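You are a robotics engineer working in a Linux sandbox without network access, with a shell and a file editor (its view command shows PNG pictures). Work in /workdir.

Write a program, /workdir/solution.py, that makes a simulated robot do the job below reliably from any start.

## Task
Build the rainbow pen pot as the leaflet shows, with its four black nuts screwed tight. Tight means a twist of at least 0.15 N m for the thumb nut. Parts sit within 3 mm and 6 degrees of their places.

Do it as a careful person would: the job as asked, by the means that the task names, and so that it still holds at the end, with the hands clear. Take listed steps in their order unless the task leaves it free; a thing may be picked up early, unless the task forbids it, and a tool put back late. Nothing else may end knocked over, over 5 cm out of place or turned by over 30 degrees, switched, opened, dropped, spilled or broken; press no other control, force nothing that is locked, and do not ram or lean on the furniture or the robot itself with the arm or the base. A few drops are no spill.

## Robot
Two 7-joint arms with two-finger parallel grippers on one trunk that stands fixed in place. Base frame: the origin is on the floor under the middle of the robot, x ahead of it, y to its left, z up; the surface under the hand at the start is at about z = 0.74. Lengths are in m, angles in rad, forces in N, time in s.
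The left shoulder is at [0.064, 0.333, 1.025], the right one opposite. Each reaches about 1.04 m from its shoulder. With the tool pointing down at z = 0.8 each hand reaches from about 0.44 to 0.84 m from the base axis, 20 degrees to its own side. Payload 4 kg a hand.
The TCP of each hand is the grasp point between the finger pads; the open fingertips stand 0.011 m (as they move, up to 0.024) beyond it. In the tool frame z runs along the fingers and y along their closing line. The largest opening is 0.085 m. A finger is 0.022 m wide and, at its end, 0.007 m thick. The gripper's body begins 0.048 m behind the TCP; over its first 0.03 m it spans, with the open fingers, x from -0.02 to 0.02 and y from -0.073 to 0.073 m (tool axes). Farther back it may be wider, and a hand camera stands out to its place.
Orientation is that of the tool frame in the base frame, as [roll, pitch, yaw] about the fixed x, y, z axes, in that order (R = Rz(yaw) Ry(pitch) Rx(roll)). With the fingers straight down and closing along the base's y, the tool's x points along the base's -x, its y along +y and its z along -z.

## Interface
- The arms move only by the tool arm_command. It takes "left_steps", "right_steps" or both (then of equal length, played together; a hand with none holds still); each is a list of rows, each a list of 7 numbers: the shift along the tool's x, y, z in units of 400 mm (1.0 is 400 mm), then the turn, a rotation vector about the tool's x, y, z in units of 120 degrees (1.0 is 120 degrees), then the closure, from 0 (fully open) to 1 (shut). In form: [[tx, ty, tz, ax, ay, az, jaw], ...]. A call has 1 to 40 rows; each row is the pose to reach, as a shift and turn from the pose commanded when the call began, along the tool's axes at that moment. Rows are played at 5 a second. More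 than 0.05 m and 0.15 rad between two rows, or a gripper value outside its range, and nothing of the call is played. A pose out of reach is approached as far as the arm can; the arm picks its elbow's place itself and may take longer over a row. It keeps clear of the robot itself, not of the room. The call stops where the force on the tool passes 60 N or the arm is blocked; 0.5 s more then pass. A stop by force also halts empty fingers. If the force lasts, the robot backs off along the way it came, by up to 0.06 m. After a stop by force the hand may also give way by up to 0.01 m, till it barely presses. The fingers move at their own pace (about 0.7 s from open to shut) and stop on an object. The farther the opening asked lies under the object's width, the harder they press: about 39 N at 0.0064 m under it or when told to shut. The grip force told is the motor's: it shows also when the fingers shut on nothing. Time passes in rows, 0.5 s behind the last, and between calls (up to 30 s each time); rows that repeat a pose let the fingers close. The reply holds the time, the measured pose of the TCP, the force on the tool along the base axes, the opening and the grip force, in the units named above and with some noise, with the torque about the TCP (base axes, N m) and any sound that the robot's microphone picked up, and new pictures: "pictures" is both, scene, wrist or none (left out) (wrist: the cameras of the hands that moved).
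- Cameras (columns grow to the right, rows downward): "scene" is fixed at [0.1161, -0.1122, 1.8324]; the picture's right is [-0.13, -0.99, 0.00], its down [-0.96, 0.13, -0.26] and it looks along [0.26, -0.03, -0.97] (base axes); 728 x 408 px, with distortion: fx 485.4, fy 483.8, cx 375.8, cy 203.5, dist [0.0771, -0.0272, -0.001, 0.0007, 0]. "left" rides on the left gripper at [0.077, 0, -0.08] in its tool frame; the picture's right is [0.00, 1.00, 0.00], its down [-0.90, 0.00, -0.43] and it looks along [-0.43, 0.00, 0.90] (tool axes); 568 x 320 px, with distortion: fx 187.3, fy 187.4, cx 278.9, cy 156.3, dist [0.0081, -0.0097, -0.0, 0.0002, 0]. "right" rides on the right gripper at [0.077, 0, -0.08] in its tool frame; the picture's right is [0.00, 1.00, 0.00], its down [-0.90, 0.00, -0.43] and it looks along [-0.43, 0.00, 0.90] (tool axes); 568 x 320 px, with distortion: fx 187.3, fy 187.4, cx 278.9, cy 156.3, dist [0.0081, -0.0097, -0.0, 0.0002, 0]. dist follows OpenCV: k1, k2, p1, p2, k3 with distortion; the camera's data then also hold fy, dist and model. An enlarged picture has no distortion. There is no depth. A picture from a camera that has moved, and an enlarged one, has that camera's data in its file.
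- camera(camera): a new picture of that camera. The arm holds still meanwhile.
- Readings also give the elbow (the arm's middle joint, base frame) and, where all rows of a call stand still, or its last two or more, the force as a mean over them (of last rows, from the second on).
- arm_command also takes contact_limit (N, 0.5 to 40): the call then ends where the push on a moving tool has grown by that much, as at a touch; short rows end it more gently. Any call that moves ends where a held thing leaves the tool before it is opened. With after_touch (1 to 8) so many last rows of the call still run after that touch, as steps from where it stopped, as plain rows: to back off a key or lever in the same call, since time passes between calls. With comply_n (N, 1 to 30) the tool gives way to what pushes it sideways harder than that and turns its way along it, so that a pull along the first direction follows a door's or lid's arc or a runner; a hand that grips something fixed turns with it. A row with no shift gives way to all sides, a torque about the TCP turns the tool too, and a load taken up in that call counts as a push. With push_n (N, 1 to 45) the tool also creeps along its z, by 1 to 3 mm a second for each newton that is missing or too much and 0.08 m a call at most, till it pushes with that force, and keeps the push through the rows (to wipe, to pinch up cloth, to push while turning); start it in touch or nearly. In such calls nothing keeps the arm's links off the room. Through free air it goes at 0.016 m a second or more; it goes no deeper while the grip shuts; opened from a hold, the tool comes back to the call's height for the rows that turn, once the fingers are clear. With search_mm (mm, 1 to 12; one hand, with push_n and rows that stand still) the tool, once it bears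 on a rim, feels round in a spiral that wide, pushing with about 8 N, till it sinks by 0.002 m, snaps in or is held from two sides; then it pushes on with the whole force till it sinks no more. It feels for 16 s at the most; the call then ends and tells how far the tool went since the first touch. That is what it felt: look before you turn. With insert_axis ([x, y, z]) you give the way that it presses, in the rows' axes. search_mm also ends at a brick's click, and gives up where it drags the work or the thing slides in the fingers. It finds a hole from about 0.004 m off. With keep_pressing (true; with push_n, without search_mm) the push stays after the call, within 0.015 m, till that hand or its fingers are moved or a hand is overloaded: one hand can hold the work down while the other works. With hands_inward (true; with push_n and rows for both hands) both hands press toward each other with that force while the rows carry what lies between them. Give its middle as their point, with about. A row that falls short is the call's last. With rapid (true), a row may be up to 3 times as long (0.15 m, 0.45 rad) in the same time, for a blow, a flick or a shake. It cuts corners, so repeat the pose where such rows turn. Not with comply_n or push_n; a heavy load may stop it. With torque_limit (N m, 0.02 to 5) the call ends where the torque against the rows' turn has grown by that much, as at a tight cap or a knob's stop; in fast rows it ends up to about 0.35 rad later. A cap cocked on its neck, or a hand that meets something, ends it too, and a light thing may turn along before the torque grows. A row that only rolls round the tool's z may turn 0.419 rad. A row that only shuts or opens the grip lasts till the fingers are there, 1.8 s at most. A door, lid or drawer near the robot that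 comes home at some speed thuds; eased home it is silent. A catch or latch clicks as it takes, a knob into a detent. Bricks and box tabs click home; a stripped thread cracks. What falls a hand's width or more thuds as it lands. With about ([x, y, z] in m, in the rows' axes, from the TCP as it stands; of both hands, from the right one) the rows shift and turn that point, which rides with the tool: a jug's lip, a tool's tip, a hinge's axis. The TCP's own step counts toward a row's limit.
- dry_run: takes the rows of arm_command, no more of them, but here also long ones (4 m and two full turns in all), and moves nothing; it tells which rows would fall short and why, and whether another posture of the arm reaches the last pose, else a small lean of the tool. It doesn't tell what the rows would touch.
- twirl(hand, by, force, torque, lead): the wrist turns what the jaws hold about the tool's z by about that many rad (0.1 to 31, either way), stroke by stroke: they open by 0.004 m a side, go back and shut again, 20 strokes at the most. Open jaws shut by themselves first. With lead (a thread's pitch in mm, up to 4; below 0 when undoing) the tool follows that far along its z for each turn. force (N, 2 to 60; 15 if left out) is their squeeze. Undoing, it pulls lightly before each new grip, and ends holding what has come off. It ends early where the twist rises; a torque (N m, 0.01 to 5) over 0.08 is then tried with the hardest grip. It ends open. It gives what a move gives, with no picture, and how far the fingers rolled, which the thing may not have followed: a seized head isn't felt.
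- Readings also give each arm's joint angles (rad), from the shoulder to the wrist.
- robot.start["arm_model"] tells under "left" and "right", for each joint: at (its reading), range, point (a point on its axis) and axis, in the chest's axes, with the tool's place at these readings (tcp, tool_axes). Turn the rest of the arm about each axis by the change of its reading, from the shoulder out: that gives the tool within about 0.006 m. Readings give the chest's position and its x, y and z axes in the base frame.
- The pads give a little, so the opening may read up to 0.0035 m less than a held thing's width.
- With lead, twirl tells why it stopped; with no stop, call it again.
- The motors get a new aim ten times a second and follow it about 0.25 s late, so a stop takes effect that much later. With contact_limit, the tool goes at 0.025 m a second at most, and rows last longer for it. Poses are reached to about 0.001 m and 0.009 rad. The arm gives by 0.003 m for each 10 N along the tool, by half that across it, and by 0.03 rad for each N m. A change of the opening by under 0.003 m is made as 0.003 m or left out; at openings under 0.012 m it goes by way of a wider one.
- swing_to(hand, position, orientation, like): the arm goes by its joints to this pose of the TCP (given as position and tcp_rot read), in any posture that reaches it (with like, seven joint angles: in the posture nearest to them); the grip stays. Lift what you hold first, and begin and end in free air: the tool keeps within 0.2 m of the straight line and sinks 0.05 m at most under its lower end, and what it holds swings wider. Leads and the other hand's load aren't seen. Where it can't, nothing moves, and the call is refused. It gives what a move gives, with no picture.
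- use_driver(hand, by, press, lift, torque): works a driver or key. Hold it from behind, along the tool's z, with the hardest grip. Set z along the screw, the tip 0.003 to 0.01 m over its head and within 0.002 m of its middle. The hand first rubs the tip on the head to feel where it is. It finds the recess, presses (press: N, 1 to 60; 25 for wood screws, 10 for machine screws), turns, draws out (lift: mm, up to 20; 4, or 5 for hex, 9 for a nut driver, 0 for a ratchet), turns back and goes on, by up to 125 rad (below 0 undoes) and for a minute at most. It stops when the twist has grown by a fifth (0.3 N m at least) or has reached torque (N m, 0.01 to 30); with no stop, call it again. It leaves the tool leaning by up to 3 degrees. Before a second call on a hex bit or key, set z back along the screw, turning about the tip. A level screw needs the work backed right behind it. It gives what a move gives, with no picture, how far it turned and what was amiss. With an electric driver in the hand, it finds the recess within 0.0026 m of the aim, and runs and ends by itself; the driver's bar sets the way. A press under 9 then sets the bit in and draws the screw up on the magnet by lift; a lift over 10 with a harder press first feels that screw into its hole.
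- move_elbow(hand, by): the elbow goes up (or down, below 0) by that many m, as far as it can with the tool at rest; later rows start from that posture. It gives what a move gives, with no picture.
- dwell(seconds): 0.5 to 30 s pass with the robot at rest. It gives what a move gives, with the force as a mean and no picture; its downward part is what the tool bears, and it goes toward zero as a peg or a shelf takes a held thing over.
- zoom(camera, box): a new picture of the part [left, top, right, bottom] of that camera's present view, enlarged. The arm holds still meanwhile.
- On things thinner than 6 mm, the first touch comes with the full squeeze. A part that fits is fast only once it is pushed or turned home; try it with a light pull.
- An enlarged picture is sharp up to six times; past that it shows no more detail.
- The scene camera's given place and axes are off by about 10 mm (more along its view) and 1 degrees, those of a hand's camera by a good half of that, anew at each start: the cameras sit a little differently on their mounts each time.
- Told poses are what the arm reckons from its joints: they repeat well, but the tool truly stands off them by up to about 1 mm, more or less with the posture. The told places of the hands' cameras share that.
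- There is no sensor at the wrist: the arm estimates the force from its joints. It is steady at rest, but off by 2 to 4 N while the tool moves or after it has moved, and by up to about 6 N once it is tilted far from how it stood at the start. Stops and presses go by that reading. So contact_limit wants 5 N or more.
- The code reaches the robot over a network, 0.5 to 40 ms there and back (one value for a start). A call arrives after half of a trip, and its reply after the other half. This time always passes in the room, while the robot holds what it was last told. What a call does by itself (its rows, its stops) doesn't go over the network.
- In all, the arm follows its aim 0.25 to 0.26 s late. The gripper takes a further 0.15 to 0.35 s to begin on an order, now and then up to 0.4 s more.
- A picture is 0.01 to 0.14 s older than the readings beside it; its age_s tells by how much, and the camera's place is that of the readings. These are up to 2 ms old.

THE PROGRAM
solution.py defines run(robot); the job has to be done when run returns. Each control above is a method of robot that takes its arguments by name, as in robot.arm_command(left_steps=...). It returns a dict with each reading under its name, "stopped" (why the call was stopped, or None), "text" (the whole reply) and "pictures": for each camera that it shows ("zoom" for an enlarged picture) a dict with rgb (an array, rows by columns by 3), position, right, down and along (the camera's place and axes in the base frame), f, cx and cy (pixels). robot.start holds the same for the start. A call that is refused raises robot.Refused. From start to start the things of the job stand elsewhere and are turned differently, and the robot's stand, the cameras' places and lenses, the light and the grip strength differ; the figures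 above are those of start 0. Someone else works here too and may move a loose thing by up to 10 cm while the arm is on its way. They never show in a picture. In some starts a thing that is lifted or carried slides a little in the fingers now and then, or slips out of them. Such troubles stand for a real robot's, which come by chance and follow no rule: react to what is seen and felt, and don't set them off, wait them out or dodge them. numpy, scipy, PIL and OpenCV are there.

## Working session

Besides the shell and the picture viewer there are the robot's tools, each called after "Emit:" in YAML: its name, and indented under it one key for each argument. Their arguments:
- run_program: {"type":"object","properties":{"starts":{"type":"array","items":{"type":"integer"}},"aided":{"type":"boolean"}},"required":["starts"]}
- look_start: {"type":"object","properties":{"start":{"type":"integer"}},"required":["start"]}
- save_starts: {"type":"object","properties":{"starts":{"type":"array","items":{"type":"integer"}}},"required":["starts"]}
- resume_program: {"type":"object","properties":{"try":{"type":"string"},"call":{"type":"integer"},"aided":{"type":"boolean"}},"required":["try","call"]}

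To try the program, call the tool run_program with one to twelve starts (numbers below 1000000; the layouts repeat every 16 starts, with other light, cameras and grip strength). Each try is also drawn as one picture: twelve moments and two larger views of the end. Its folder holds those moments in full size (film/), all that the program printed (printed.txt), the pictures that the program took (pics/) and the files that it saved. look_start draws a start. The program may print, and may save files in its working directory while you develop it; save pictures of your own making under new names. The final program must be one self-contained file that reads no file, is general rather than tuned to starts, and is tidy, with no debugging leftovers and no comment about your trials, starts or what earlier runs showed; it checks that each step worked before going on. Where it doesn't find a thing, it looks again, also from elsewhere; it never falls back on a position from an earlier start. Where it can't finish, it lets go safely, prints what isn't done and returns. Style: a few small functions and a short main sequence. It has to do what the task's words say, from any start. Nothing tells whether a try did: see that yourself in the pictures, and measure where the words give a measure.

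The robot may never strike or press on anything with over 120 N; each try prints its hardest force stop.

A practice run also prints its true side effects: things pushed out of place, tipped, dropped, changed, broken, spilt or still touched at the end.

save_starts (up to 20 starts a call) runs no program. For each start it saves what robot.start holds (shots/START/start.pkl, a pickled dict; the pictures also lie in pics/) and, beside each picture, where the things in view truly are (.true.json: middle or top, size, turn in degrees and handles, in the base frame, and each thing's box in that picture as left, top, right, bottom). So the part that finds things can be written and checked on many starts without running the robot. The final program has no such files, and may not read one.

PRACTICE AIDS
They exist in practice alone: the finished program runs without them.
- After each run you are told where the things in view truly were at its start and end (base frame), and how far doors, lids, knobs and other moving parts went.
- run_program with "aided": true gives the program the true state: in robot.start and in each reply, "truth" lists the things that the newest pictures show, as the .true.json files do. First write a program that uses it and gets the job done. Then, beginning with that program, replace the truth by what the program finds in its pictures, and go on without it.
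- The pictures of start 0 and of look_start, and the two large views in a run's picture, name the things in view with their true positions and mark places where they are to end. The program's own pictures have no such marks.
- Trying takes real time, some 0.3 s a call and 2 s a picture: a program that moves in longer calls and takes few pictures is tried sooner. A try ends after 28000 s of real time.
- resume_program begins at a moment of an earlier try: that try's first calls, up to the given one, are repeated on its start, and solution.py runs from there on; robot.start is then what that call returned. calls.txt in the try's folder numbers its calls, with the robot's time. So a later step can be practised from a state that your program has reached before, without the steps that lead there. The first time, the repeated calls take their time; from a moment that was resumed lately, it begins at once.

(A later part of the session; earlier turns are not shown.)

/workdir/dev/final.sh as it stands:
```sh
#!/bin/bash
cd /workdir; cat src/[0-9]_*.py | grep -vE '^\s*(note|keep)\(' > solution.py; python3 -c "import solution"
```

Emit:
run_program:
  starts: [160,161,162,163,164,165,166,167,168,169,170,171]

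```text
start 160: the program ran to its end; ended at 1804 s after 643 calls; force stops 0; side effects: none; picture: runs/032_start160/film.png
truly, at the start (base frame, m): pot base middle [0.315, -0.173, 0.798], turned -155.0 degrees; drilled stick middle [0.395, -0.476, 0.746], turned -123.0 degrees; drilled stick middle [0.5, 0.085, 0.746], turned 175.0 degrees; drilled stick middle [0.532, -0.19, 0.746], turned -86.0 degrees; drilled stick middle [0.339, -0.032, 0.746], turned -5.0 degrees; drilled stick middle [0.279, -0.554, 0.746], turned -25.0 degrees; drilled stick middle [0.308, -0.306, 0.746], turned -16.0 degrees; barrel bead middle [0.467, 0.147, 0.748], turned -4.0 degrees; barrel bead middle [0.479, -0.113, 0.748], turned 99.0 degrees; barrel bead middle [0.415, 0.219, 0.748], turned -101.0 degrees; barrel bead middle [0.266, 0.05, 0.748], turned -165.0 degrees; drilled stick middle [0.328, 0.212, 0.746], turned 62.0 degrees; drilled stick middle [0.344, 0.085, 0.746], turned 124.0 degrees; drilled stick middle [0.541, -0.034, 0.746], turned -43.0 degrees; drilled stick middle [0.223, 0.032, 0.746], turned -94.0 degrees; drilled stick middle [0.456, -0.263, 0.746], turned -79.0 degrees
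truly, at the end (base frame, m): pot base middle [0.311, -0.172, 0.798], turned 24.0 degrees; drilled stick middle [0.351, -0.154, 0.764], turned 114.0 degrees; drilled stick middle [0.273, -0.19, 0.764], turned 114.0 degrees; drilled stick middle [0.294, -0.134, 0.776], turned 24.0 degrees; drilled stick middle [0.329, -0.211, 0.776], turned -155.0 degrees; drilled stick middle [0.35, -0.155, 0.788], turned -65.0 degrees; drilled stick middle [0.272, -0.19, 0.788], turned -66.0 degrees; barrel bead middle [0.368, -0.194, 0.802], turned 154.0 degrees; barrel bead middle [0.255, -0.151, 0.802], turned 7.0 degrees; barrel bead middle [0.29, -0.229, 0.802], turned -54.0 degrees; barrel bead middle [0.332, -0.116, 0.802], turned 40.0 degrees; drilled stick middle [0.294, -0.133, 0.816], turned -156.0 degrees; drilled stick middle [0.329, -0.211, 0.816], turned -156.0 degrees; drilled stick middle [0.35, -0.155, 0.828], turned -66.0 degrees; drilled stick middle [0.272, -0.19, 0.828], turned 114.0 degrees; drilled stick middle [0.293, -0.133, 0.84], turned -155.0 degrees
The pot is built and its four nuts are tight.

start 161: the program ran to its end; ended at 1550 s after 508 calls; force stops 0; side effects: none; picture: runs/032_start161/film.png
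truly, at the start (base frame, m): pot base middle [0.54, -0.242, 0.798], turned -7.0 degrees; drilled stick middle [0.319, -0.285, 0.746], turned -110.0 degrees; drilled stick middle [0.689, -0.122, 0.746], turned -99.0 degrees; drilled stick middle [0.521, -0.541, 0.746], turned 96.0 degrees; drilled stick middle [0.727, 0.062, 0.746], turned -13.0 degrees; drilled stick middle [0.408, -0.332, 0.746], turned -84.0 degrees; drilled stick middle [0.38, -0.52, 0.746], turned -179.0 degrees; barrel bead middle [0.398, -0.066, 0.748], turned 66.0 degrees; barrel bead middle [0.641, -0.109, 0.748], turned -41.0 degrees; barrel bead middle [0.616, -0.061, 0.748], turned -17.0 degrees; barrel bead middle [0.362, 0.024, 0.748], turned 105.0 degrees; drilled stick middle [0.394, -0.173, 0.746], turned -74.0 degrees; drilled stick middle [0.526, 0.146, 0.746], turned 165.0 degrees; drilled stick middle [0.507, -0.112, 0.746], turned -34.0 degrees; drilled stick middle [0.522, 0.013, 0.746], turned 12.0 degrees; drilled stick middle [0.566, -0.38, 0.746], turned 0.0 degrees
truly, at the end (base frame, m): pot base middle [0.54, -0.246, 0.798], turned 163.0 degrees; drilled stick middle [0.552, -0.205, 0.764], turned -17.0 degrees; drilled stick middle [0.527, -0.287, 0.764], turned -17.0 degrees; drilled stick middle [0.499, -0.233, 0.776], turned 72.0 degrees; drilled stick middle [0.581, -0.258, 0.776], turned 73.0 degrees; drilled stick middle [0.528, -0.287, 0.788], turned 163.0 degrees; drilled stick middle [0.553, -0.205, 0.788], turned -17.0 degrees; barrel bead middle [0.569, -0.299, 0.802], turned -176.0 degrees; barrel bead middle [0.512, -0.192, 0.802], turned -125.0 degrees; barrel bead middle [0.594, -0.217, 0.802], turned 122.0 degrees; barrel bead middle [0.487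, -0.274, 0.802], turned 147.0 degrees; drilled stick middle [0.499, -0.233, 0.816], turned 73.0 degrees; drilled stick middle [0.581, -0.258, 0.816], turned 73.0 degrees; drilled stick middle [0.553, -0.204, 0.828], turned 162.0 degrees; drilled stick middle [0.527, -0.286, 0.828], turned 163.0 degrees; drilled stick middle [0.582, -0.258, 0.84], turned -107.0 degrees
The pot is built and its four nuts are tight.

start 162: the program ran to its end; ended at 1646 s after 547 calls; force stops 0; side effects: none; picture: runs/032_start162/film.png
truly, at the start (base frame, m): pot base middle [0.359, -0.22, 0.798], turned -118.0 degrees; drilled stick middle [0.29, -0.526, 0.746], turned 85.0 degrees; drilled stick middle [0.717, 0.066, 0.746], turned -151.0 degrees; drilled stick middle [0.522, -0.332, 0.746], turned -120.0 degrees; drilled stick middle [0.631, 0.137, 0.746], turned 175.0 degrees; drilled stick middle [0.629, -0.572, 0.746], turned 169.0 degrees; drilled stick middle [0.361, -0.404, 0.746], turned 4.0 degrees; barrel bead middle [0.349, -0.057, 0.748], turned 125.0 degrees; barrel bead middle [0.304, 0.128, 0.748], turned -117.0 degrees; barrel bead middle [0.291, -0.044, 0.748], turned 68.0 degrees; barrel bead middle [0.489, -0.132, 0.748], turned 157.0 degrees; drilled stick middle [0.652, -0.015, 0.746], turned -11.0 degrees; drilled stick middle [0.443, 0.063, 0.746], turned -53.0 degrees; drilled stick middle [0.581, -0.091, 0.746], turned -143.0 degrees; drilled stick middle [0.461, -0.044, 0.746], turned 26.0 degrees; drilled stick middle [0.488, -0.465, 0.746], turned 150.0 degrees
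truly, at the end (base frame, m): pot base middle [0.357, -0.217, 0.798], turned 61.0 degrees; drilled stick middle [0.378, -0.18, 0.764], turned -29.0 degrees; drilled stick middle [0.336, -0.255, 0.764], turned -29.0 degrees; drilled stick middle [0.319, -0.196, 0.776], turned 61.0 degrees; drilled stick middle [0.395, -0.237, 0.776], turned 61.0 degrees; drilled stick middle [0.336, -0.255, 0.788], turned -29.0 degrees; drilled stick middle [0.377, -0.179, 0.788], turned 151.0 degrees; barrel bead middle [0.415, -0.2, 0.802], turned -18.0 degrees; barrel bead middle [0.373, -0.275, 0.802], turned -34.0 degrees; barrel bead middle [0.34, -0.159, 0.802], turned -96.0 degrees; barrel bead middle [0.299, -0.234, 0.802], turned 106.0 degrees; drilled stick middle [0.319, -0.196, 0.816], turned -119.0 degrees; drilled stick middle [0.394, -0.237, 0.816], turned 61.0 degrees; drilled stick middle [0.377, -0.179, 0.828], turned -30.0 degrees; drilled stick middle [0.336, -0.254, 0.828], turned 151.0 degrees; drilled stick middle [0.319, -0.196, 0.84], turned 61.0 degrees
The pot is built and its four nuts are tight.

start 163: the program ran to its end; ended at 1555 s after 500 calls; force stops 0; side effects: none; picture: runs/032_start163/film.png
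truly, at the start (base frame, m): pot base middle [0.388, -0.176, 0.798], turned 89.0 degrees; drilled stick middle [0.294, -0.643, 0.746], turned -3.0 degrees; drilled stick middle [0.423, 0.076, 0.746], turned -110.0 degrees; drilled stick middle [0.505, -0.402, 0.746], turned 21.0 degrees; drilled stick middle [0.293, -0.054, 0.746], turned -1.0 degrees; drilled stick middle [0.354, -0.351, 0.746], turned 43.0 degrees; drilled stick middle [0.361, -0.439, 0.746], turned -174.0 degrees; barrel bead middle [0.338, 0.141, 0.748], turned 174.0 degrees; barrel bead middle [0.285, 0.141, 0.748], turned 17.0 degrees; barrel bead middle [0.243, 0.039, 0.748], turned 160.0 degrees; barrel bead middle [0.356, 0.199, 0.748], turned 7.0 degrees; drilled stick middle [0.544, -0.145, 0.746], turned -86.0 degrees; drilled stick middle [0.618, 0.079, 0.746], turned 19.0 degrees; drilled stick middle [0.333, 0.034, 0.746], turned 63.0 degrees; drilled stick middle [0.255, -0.132, 0.746], turned 51.0 degrees; drilled stick middle [0.344, -0.512, 0.746], turned 168.0 degrees
truly, at the end (base frame, m): pot base middle [0.389, -0.179, 0.798], turned -99.0 degrees; drilled stick middle [0.396, -0.136, 0.764], turned 171.0 degrees; drilled stick middle [0.382, -0.221, 0.764], turned -9.0 degrees; drilled stick middle [0.347, -0.172, 0.776], turned -100.0 degrees; drilled stick middle [0.431, -0.186, 0.776], turned -99.0 degrees; drilled stick middle [0.382, -0.221, 0.788], turned 171.0 degrees; drilled stick middle [0.396, -0.136, 0.788], turned -10.0 degrees; barrel bead middle [0.438, -0.143, 0.802], turned -37.0 degrees; barrel bead middle [0.354, -0.13, 0.802], turned -149.0 degrees; barrel bead middle [0.34, -0.214, 0.802], turned 174.0 degrees; barrel bead middle [0.424, -0.228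, 0.802], turned 119.0 degrees; drilled stick middle [0.347, -0.172, 0.816], turned 81.0 degrees; drilled stick middle [0.431, -0.186, 0.816], turned -99.0 degrees; drilled stick middle [0.382, -0.221, 0.828], turned 171.0 degrees; drilled stick middle [0.396, -0.137, 0.828], turned 171.0 degrees; drilled stick middle [0.431, -0.185, 0.84], turned 81.0 degrees
The pot is built and its four nuts are tight.

start 164: the program ran to its end; ended at 1785 s after 633 calls; force stops 0; side effects: none; picture: runs/032_start164/film.png
truly, at the start (base frame, m): pot base middle [0.455, -0.23, 0.798], turned -90.0 degrees; drilled stick middle [0.447, -0.583, 0.746], turned -4.0 degrees; drilled stick middle [0.6, 0.032, 0.746], turned 81.0 degrees; drilled stick middle [0.579, -0.357, 0.746], turned 54.0 degrees; drilled stick middle [0.443, 0.039, 0.746], turned -2.0 degrees; drilled stick middle [0.313, -0.382, 0.746], turned -48.0 degrees; drilled stick middle [0.455, -0.399, 0.746], turned 164.0 degrees; barrel bead middle [0.469, 0.157, 0.748], turned 25.0 degrees; barrel bead middle [0.35, -0.149, 0.748], turned 49.0 degrees; barrel bead middle [0.599, 0.125, 0.748], turned 141.0 degrees; barrel bead middle [0.321, 0.097, 0.748], turned 176.0 degrees; drilled stick middle [0.454, -0.114, 0.746], turned -8.0 degrees; drilled stick middle [0.264, -0.024, 0.746], turned -83.0 degrees; drilled stick middle [0.579, -0.101, 0.746], turned -64.0 degrees; drilled stick middle [0.433, -0.036, 0.746], turned -16.0 degrees; drilled stick middle [0.593, -0.54, 0.746], turned 0.0 degrees
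truly, at the end (base frame, m): pot base middle [0.446, -0.237, 0.798], turned 85.0 degrees; drilled stick middle [0.449, -0.194, 0.764], turned 176.0 degrees; drilled stick middle [0.443, -0.28, 0.764], turned 175.0 degrees; drilled stick middle [0.403, -0.233, 0.776], turned -95.0 degrees; drilled stick middle [0.488, -0.24, 0.776], turned -95.0 degrees; drilled stick middle [0.449, -0.194, 0.788], turned 175.0 degrees; drilled stick middle [0.443, -0.28, 0.788], turned -5.0 degrees; barrel bead middle [0.4, -0.277, 0.802], turned 67.0 degrees; barrel bead middle [0.492, -0.198, 0.802], turned -143.0 degrees; barrel bead middle [0.407, -0.191, 0.802], turned 12.0 degrees; barrel bead middle [0.485, -0.284, 0.802], turned -76.0 degrees; drilled stick middle [0.404, -0.233, 0.816], turned -95.0 degrees; drilled stick middle [0.489, -0.24, 0.816], turned 86.0 degrees; drilled stick middle [0.45, -0.194, 0.828], turned 175.0 degrees; drilled stick middle [0.443, -0.28, 0.828], turned 175.0 degrees; drilled stick middle [0.403, -0.233, 0.84], turned -95.0 degrees
The pot is built and its four nuts are tight.

start 165: the program ran to its end; ended at 1640 s after 526 calls; force stops 0; side effects: none; picture: runs/032_start165/film.png
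truly, at the start (base frame, m): pot base middle [0.351, -0.155, 0.798], turned -177.0 degrees; drilled stick middle [0.445, -0.382, 0.746], turned 17.0 degrees; drilled stick middle [0.547, 0.239, 0.746], turned -112.0 degrees; drilled stick middle [0.456, -0.229, 0.746], turned -93.0 degrees; drilled stick middle [0.285, -0.012, 0.746], turned 82.0 degrees; drilled stick middle [0.419, -0.318, 0.746], turned 7.0 degrees; drilled stick middle [0.565, -0.311, 0.746], turned -177.0 degrees; barrel bead middle [0.29, 0.238, 0.748], turned 135.0 degrees; barrel bead middle [0.557, -0.032, 0.748], turned -169.0 degrees; barrel bead middle [0.466, 0.133, 0.748], turned 103.0 degrees; barrel bead middle [0.577, 0.033, 0.748], turned -17.0 degrees; drilled stick middle [0.488, 0.047, 0.746], turned 4.0 degrees; drilled stick middle [0.358, 0.132, 0.746], turned -60.0 degrees; drilled stick middle [0.499, -0.061, 0.746], turned -95.0 degrees; drilled stick middle [0.429, 0.275, 0.746], turned 162.0 degrees; drilled stick middle [0.695, -0.478, 0.746], turned -36.0 degrees
truly, at the end (base frame, m): pot base middle [0.349, -0.157, 0.798], turned -3.0 degrees; drilled stick middle [0.351, -0.114, 0.764], turned 177.0 degrees; drilled stick middle [0.348, -0.2, 0.764], turned 177.0 degrees; drilled stick middle [0.307, -0.155, 0.776], turned 87.0 degrees; drilled stick middle [0.392, -0.159, 0.776], turned -92.0 degrees; drilled stick middle [0.347, -0.2, 0.788], turned 178.0 degrees; drilled stick middle [0.351, -0.114, 0.788], turned -3.0 degrees; barrel bead middle [0.39, -0.201, 0.802], turned -109.0 degrees; barrel bead middle [0.309, -0.113, 0.802], turned 75.0 degrees; barrel bead middle [0.305, -0.198, 0.802], turned 143.0 degrees; barrel bead middle [0.394, -0.116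, 0.802], turned 161.0 degrees; drilled stick middle [0.307, -0.155, 0.816], turned -92.0 degrees; drilled stick middle [0.392, -0.159, 0.816], turned 87.0 degrees; drilled stick middle [0.348, -0.2, 0.828], turned -2.0 degrees; drilled stick middle [0.351, -0.114, 0.828], turned -2.0 degrees; drilled stick middle [0.392, -0.159, 0.84], turned -92.0 degrees
The pot is built and its four nuts are tight.

start 166: the program ran to its end; ended at 1733 s after 574 calls; force stops 0; side effects: none; picture: runs/032_start166/film.png
truly, at the start (base frame, m): pot base middle [0.365, -0.119, 0.798], turned 140.0 degrees; drilled stick middle [0.335, -0.443, 0.746], turned -92.0 degrees; drilled stick middle [0.553, 0.071, 0.746], turned 6.0 degrees; drilled stick middle [0.544, -0.195, 0.746], turned 21.0 degrees; drilled stick middle [0.352, -0.002, 0.746], turned 2.0 degrees; drilled stick middle [0.478, -0.597, 0.746], turned 54.0 degrees; drilled stick middle [0.344, -0.317, 0.746], turned 1.0 degrees; barrel bead middle [0.499, 0.139, 0.748], turned 80.0 degrees; barrel bead middle [0.433, 0.139, 0.748], turned 138.0 degrees; barrel bead middle [0.495, 0.006, 0.748], turned 47.0 degrees; barrel bead middle [0.541, -0.011, 0.748], turned -152.0 degrees; drilled stick middle [0.564, -0.074, 0.746], turned 153.0 degrees; drilled stick middle [0.389, 0.2, 0.746], turned 173.0 degrees; drilled stick middle [0.61, 0.199, 0.746], turned -121.0 degrees; drilled stick middle [0.34, 0.076, 0.746], turned 176.0 degrees; drilled stick middle [0.388, -0.494, 0.746], turned -93.0 degrees
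truly, at the end (base frame, m): pot base middle [0.362, -0.115, 0.798], turned -42.0 degrees; drilled stick middle [0.391, -0.082, 0.764], turned 138.0 degrees; drilled stick middle [0.333, -0.146, 0.764], turned 138.0 degrees; drilled stick middle [0.33, -0.086, 0.776], turned -132.0 degrees; drilled stick middle [0.394, -0.143, 0.776], turned -131.0 degrees; drilled stick middle [0.333, -0.146, 0.788], turned 138.0 degrees; drilled stick middle [0.391, -0.083, 0.788], turned 138.0 degrees; barrel bead middle [0.365, -0.175, 0.802], turned 176.0 degrees; barrel bead middle [0.302, -0.118, 0.802], turned 31.0 degrees; barrel bead middle [0.359, -0.054, 0.802], turned -87.0 degrees; barrel bead middle [0.422, -0.111, 0.802], turned 7.0 degrees; drilled stick middle [0.33, -0.086, 0.816], turned 48.0 degrees; drilled stick middle [0.394, -0.143, 0.816], turned 48.0 degrees; drilled stick middle [0.391, -0.083, 0.828], turned -42.0 degrees; drilled stick middle [0.334, -0.147, 0.828], turned -42.0 degrees; drilled stick middle [0.331, -0.086, 0.84], turned -132.0 degrees
The pot is built and its four nuts are tight.

start 167: the program ran to its end; ended at 1779 s after 641 calls; force stops 0; side effects: none; picture: runs/032_start167/film.png
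truly, at the start (base frame, m): pot base middle [0.619, -0.26, 0.798], turned -90.0 degrees; drilled stick middle [0.468, -0.49, 0.746], turned 111.0 degrees; drilled stick middle [0.761, 0.166, 0.746], turned -162.0 degrees; drilled stick middle [0.607, -0.392, 0.746], turned 166.0 degrees; drilled stick middle [0.442, -0.218, 0.746], turned -93.0 degrees; drilled stick middle [0.592, -0.6, 0.746], turned -15.0 degrees; drilled stick middle [0.454, -0.371, 0.746], turned -3.0 degrees; barrel bead middle [0.477, 0.07, 0.748], turned -23.0 degrees; barrel bead middle [0.716, -0.173, 0.748], turned -35.0 degrees; barrel bead middle [0.658, -0.09, 0.748], turned -75.0 degrees; barrel bead middle [0.568, 0.052, 0.748], turned 138.0 degrees; drilled stick middle [0.715, -0.014, 0.746], turned -49.0 degrees; drilled stick middle [0.401, 0.061, 0.746], turned 112.0 degrees; drilled stick middle [0.555, -0.133, 0.746], turned 16.0 degrees; drilled stick middle [0.557, -0.006, 0.746], turned 11.0 degrees; drilled stick middle [0.715, -0.421, 0.746], turned 74.0 degrees
truly, at the end (base frame, m): pot base middle [0.617, -0.267, 0.798], turned 85.0 degrees; drilled stick middle [0.621, -0.224, 0.764], turned -5.0 degrees; drilled stick middle [0.613, -0.309, 0.764], turned -5.0 degrees; drilled stick middle [0.66, -0.271, 0.776], turned 86.0 degrees; drilled stick middle [0.574, -0.262, 0.776], turned 85.0 degrees; drilled stick middle [0.621, -0.224, 0.788], turned 175.0 degrees; drilled stick middle [0.613, -0.309, 0.788], turned 175.0 degrees; barrel bead middle [0.656, -0.313, 0.802], turned 106.0 degrees; barrel bead middle [0.578, -0.22, 0.802], turned -170.0 degrees; barrel bead middle [0.571, -0.305, 0.802], turned -80.0 degrees; barrel bead middle [0.663, -0.228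, 0.802], turned -141.0 degrees; drilled stick middle [0.574, -0.263, 0.816], turned -95.0 degrees; drilled stick middle [0.659, -0.27, 0.816], turned -95.0 degrees; drilled stick middle [0.62, -0.224, 0.828], turned 175.0 degrees; drilled stick middle [0.613, -0.309, 0.828], turned 175.0 degrees; drilled stick middle [0.574, -0.262, 0.84], turned -96.0 degrees
The pot is built and its four nuts are tight.

start 168: the program ran to its end; ended at 1612 s after 529 calls; force stops 0; side effects: none; picture: runs/032_start168/film.png
truly, at the start (base frame, m): pot base middle [0.487, -0.163, 0.798], turned -16.0 degrees; drilled stick middle [0.355, -0.601, 0.746], turned 170.0 degrees; drilled stick middle [0.648, 0.179, 0.746], turned -71.0 degrees; drilled stick middle [0.308, -0.209, 0.746], turned 23.0 degrees; drilled stick middle [0.405, -0.05, 0.746], turned 1.0 degrees; drilled stick middle [0.321, -0.4, 0.746], turned -100.0 degrees; drilled stick middle [0.438, -0.324, 0.746], turned -98.0 degrees; barrel bead middle [0.563, -0.008, 0.748], turned -10.0 degrees; barrel bead middle [0.459, 0.011, 0.748], turned 131.0 degrees; barrel bead middle [0.373, 0.172, 0.748], turned 130.0 degrees; barrel bead middle [0.304, -0.08, 0.748], turned -64.0 degrees; drilled stick middle [0.422, 0.083, 0.746], turned 32.0 degrees; drilled stick middle [0.299, 0.105, 0.746], turned -148.0 degrees; drilled stick middle [0.481, 0.197, 0.746], turned -108.0 degrees; drilled stick middle [0.321, -0.126, 0.746], turned -4.0 degrees; drilled stick middle [0.466, -0.552, 0.746], turned 120.0 degrees
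truly, at the end (base frame, m): pot base middle [0.48, -0.161, 0.798], turned 161.0 degrees; drilled stick middle [0.494, -0.121, 0.764], turned -19.0 degrees; drilled stick middle [0.467, -0.202, 0.764], turned -19.0 degrees; drilled stick middle [0.521, -0.175, 0.776], turned -109.0 degrees; drilled stick middle [0.44, -0.147, 0.776], turned -110.0 degrees; drilled stick middle [0.494, -0.12, 0.788], turned 161.0 degrees; drilled stick middle [0.467, -0.202, 0.788], turned -19.0 degrees; barrel bead middle [0.454, -0.107, 0.802], turned 180.0 degrees; barrel bead middle [0.426, -0.187, 0.802], turned 146.0 degrees; barrel bead middle [0.507, -0.215, 0.802], turned -125.0 degrees; barrel bead middle [0.535, -0.135, 0.802], turned 17.0 degrees; drilled stick middle [0.521, -0.175, 0.816], turned -109.0 degrees; drilled stick middle [0.44, -0.147, 0.816], turned 71.0 degrees; drilled stick middle [0.466, -0.201, 0.828], turned -19.0 degrees; drilled stick middle [0.495, -0.12, 0.828], turned 160.0 degrees; drilled stick middle [0.522, -0.175, 0.84], turned 71.0 degrees
The pot is built and its four nuts are tight.

start 169: the program ran to its end; ended at 1603 s after 534 calls; force stops 0; side effects: none; picture: runs/032_start169/film.png
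truly, at the start (base frame, m): pot base middle [0.466, -0.193, 0.798], turned -89.0 degrees; drilled stick middle [0.34, -0.465, 0.746], turned 56.0 degrees; drilled stick middle [0.533, 0.153, 0.746], turned 29.0 degrees; drilled stick middle [0.575, -0.219, 0.746], turned -81.0 degrees; drilled stick middle [0.372, -0.076, 0.746], turned -3.0 degrees; drilled stick middle [0.39, -0.603, 0.746], turned 63.0 degrees; drilled stick middle [0.305, -0.295, 0.746], turned -73.0 degrees; barrel bead middle [0.482, -0.026, 0.748], turned 62.0 degrees; barrel bead middle [0.351, -0.016, 0.748], turned -78.0 degrees; barrel bead middle [0.569, -0.011, 0.748], turned -51.0 degrees; barrel bead middle [0.282, 0.07, 0.748], turned -44.0 degrees; drilled stick middle [0.546, 0.056, 0.746], turned 170.0 degrees; drilled stick middle [0.31, 0.168, 0.746], turned 106.0 degrees; drilled stick middle [0.565, -0.099, 0.746], turned 178.0 degrees; drilled stick middle [0.414, 0.036, 0.746], turned -11.0 degrees; drilled stick middle [0.513, -0.427, 0.746], turned -22.0 degrees
truly, at the end (base frame, m): pot base middle [0.462, -0.196, 0.798], turned 86.0 degrees; drilled stick middle [0.465, -0.154, 0.764], turned 176.0 degrees; drilled stick middle [0.46, -0.239, 0.764], turned 177.0 degrees; drilled stick middle [0.42, -0.193, 0.776], turned 86.0 degrees; drilled stick middle [0.505, -0.199, 0.776], turned -93.0 degrees; drilled stick middle [0.464, -0.153, 0.788], turned -3.0 degrees; drilled stick middle [0.459, -0.239, 0.788], turned -4.0 degrees; barrel bead middle [0.508, -0.156, 0.802], turned 169.0 degrees; barrel bead middle [0.417, -0.236, 0.802], turned -28.0 degrees; barrel bead middle [0.422, -0.151, 0.802], turned 170.0 degrees; barrel bead middle [0.502, -0.241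, 0.802], turned 74.0 degrees; drilled stick middle [0.42, -0.193, 0.816], turned 86.0 degrees; drilled stick middle [0.505, -0.199, 0.816], turned -94.0 degrees; drilled stick middle [0.465, -0.153, 0.828], turned -4.0 degrees; drilled stick middle [0.46, -0.239, 0.828], turned 176.0 degrees; drilled stick middle [0.419, -0.193, 0.84], turned -94.0 degrees
The pot is built and its four nuts are tight.

start 170: the program ran to its end; ended at 1662 s after 584 calls; force stops 0; side effects: none; picture: runs/032_start170/film.png
truly, at the start (base frame, m): pot base middle [0.432, -0.236, 0.798], turned -92.0 degrees; drilled stick middle [0.638, -0.528, 0.746], turned -84.0 degrees; drilled stick middle [0.51, -0.054, 0.746], turned -18.0 degrees; drilled stick middle [0.315, -0.227, 0.746], turned 92.0 degrees; drilled stick middle [0.369, -0.068, 0.746], turned 21.0 degrees; drilled stick middle [0.474, -0.384, 0.746], turned -64.0 degrees; drilled stick middle [0.448, -0.495, 0.746], turned 31.0 degrees; barrel bead middle [0.32, 0.156, 0.748], turned -116.0 degrees; barrel bead middle [0.449, 0.094, 0.748], turned 80.0 degrees; barrel bead middle [0.552, 0.05, 0.748], turned -72.0 degrees; barrel bead middle [0.269, -0.131, 0.748], turned -152.0 degrees; drilled stick middle [0.393, 0.136, 0.746], turned -72.0 degrees; drilled stick middle [0.303, 0.046, 0.746], turned -133.0 degrees; drilled stick middle [0.355, -0.364, 0.746], turned -178.0 degrees; drilled stick middle [0.368, -0.138, 0.746], turned -5.0 degrees; drilled stick middle [0.59, -0.232, 0.746], turned -110.0 degrees
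truly, at the end (base frame, m): pot base middle [0.429, -0.241, 0.798], turned 83.0 degrees; drilled stick middle [0.434, -0.199, 0.764], turned 173.0 degrees; drilled stick middle [0.424, -0.284, 0.764], turned 174.0 degrees; drilled stick middle [0.387, -0.236, 0.776], turned -97.0 degrees; drilled stick middle [0.471, -0.245, 0.776], turned -97.0 degrees; drilled stick middle [0.424, -0.284, 0.788], turned 173.0 degrees; drilled stick middle [0.433, -0.198, 0.788], turned 173.0 degrees; barrel bead middle [0.466, -0.289, 0.802], turned 2.0 degrees; barrel bead middle [0.392, -0.194, 0.802], turned 97.0 degrees; barrel bead middle [0.382, -0.279, 0.802], turned -36.0 degrees; barrel bead middle [0.477, -0.204, 0.802], turned 11.0 degrees; drilled stick middle [0.471, -0.246, 0.816], turned 83.0 degrees; drilled stick middle [0.387, -0.236, 0.816], turned 83.0 degrees; drilled stick middle [0.434, -0.198, 0.828], turned -7.0 degrees; drilled stick middle [0.424, -0.284, 0.828], turned 173.0 degrees; drilled stick middle [0.387, -0.236, 0.84], turned 83.0 degrees
The pot is built and its four nuts are tight.

start 171: the program ran to its end; ended at 1664 s after 548 calls; force stops 0; side effects: none; picture: runs/032_start171/film.png
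truly, at the start (base frame, m): pot base middle [0.335, -0.087, 0.798], turned 1.0 degrees; drilled stick middle [0.462, -0.522, 0.746], turned 127.0 degrees; drilled stick middle [0.337, 0.11, 0.746], turned 27.0 degrees; drilled stick middle [0.333, -0.58, 0.746], turned 71.0 degrees; drilled stick middle [0.614, 0.187, 0.746], turned 25.0 degrees; drilled stick middle [0.347, -0.267, 0.746], turned 7.0 degrees; drilled stick middle [0.331, 0.045, 0.746], turned 8.0 degrees; barrel bead middle [0.496, 0.161, 0.748], turned -121.0 degrees; barrel bead middle [0.424, 0.039, 0.748], turned -157.0 degrees; barrel bead middle [0.44, 0.158, 0.748], turned 11.0 degrees; barrel bead middle [0.442, -0.096, 0.748], turned 110.0 degrees; drilled stick middle [0.23, 0.051, 0.746], turned -75.0 degrees; drilled stick middle [0.43, 0.225, 0.746], turned -16.0 degrees; drilled stick middle [0.244, -0.234, 0.746], turned 113.0 degrees; drilled stick middle [0.25, 0.238, 0.746], turned 99.0 degrees; drilled stick middle [0.542, -0.197, 0.746], turned -88.0 degrees
truly, at the end (base frame, m): pot base middle [0.34, -0.082, 0.798], turned 177.0 degrees; drilled stick middle [0.342, -0.039, 0.764], turned -3.0 degrees; drilled stick middle [0.338, -0.124, 0.764], turned 177.0 degrees; drilled stick middle [0.382, -0.084, 0.776], turned 87.0 degrees; drilled stick middle [0.297, -0.079, 0.776], turned -94.0 degrees; drilled stick middle [0.342, -0.039, 0.788], turned 176.0 degrees; drilled stick middle [0.337, -0.125, 0.788], turned 177.0 degrees; barrel bead middle [0.3, -0.036, 0.802], turned 55.0 degrees; barrel bead middle [0.294, -0.122, 0.802], turned -116.0 degrees; barrel bead middle [0.38, -0.127, 0.802], turned 143.0 degrees; barrel bead middle [0.385, -0.042, 0.802],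 turned -75.0 degrees; drilled stick middle [0.382, -0.084, 0.816], turned 87.0 degrees; drilled stick middle [0.297, -0.079, 0.816], turned -93.0 degrees; drilled stick middle [0.342, -0.039, 0.828], turned 177.0 degrees; drilled stick middle [0.337, -0.124, 0.828], turned 177.0 degrees; drilled stick middle [0.382, -0.084, 0.84], turned 87.0 degrees
The pot is built and its four nuts are tight.
```

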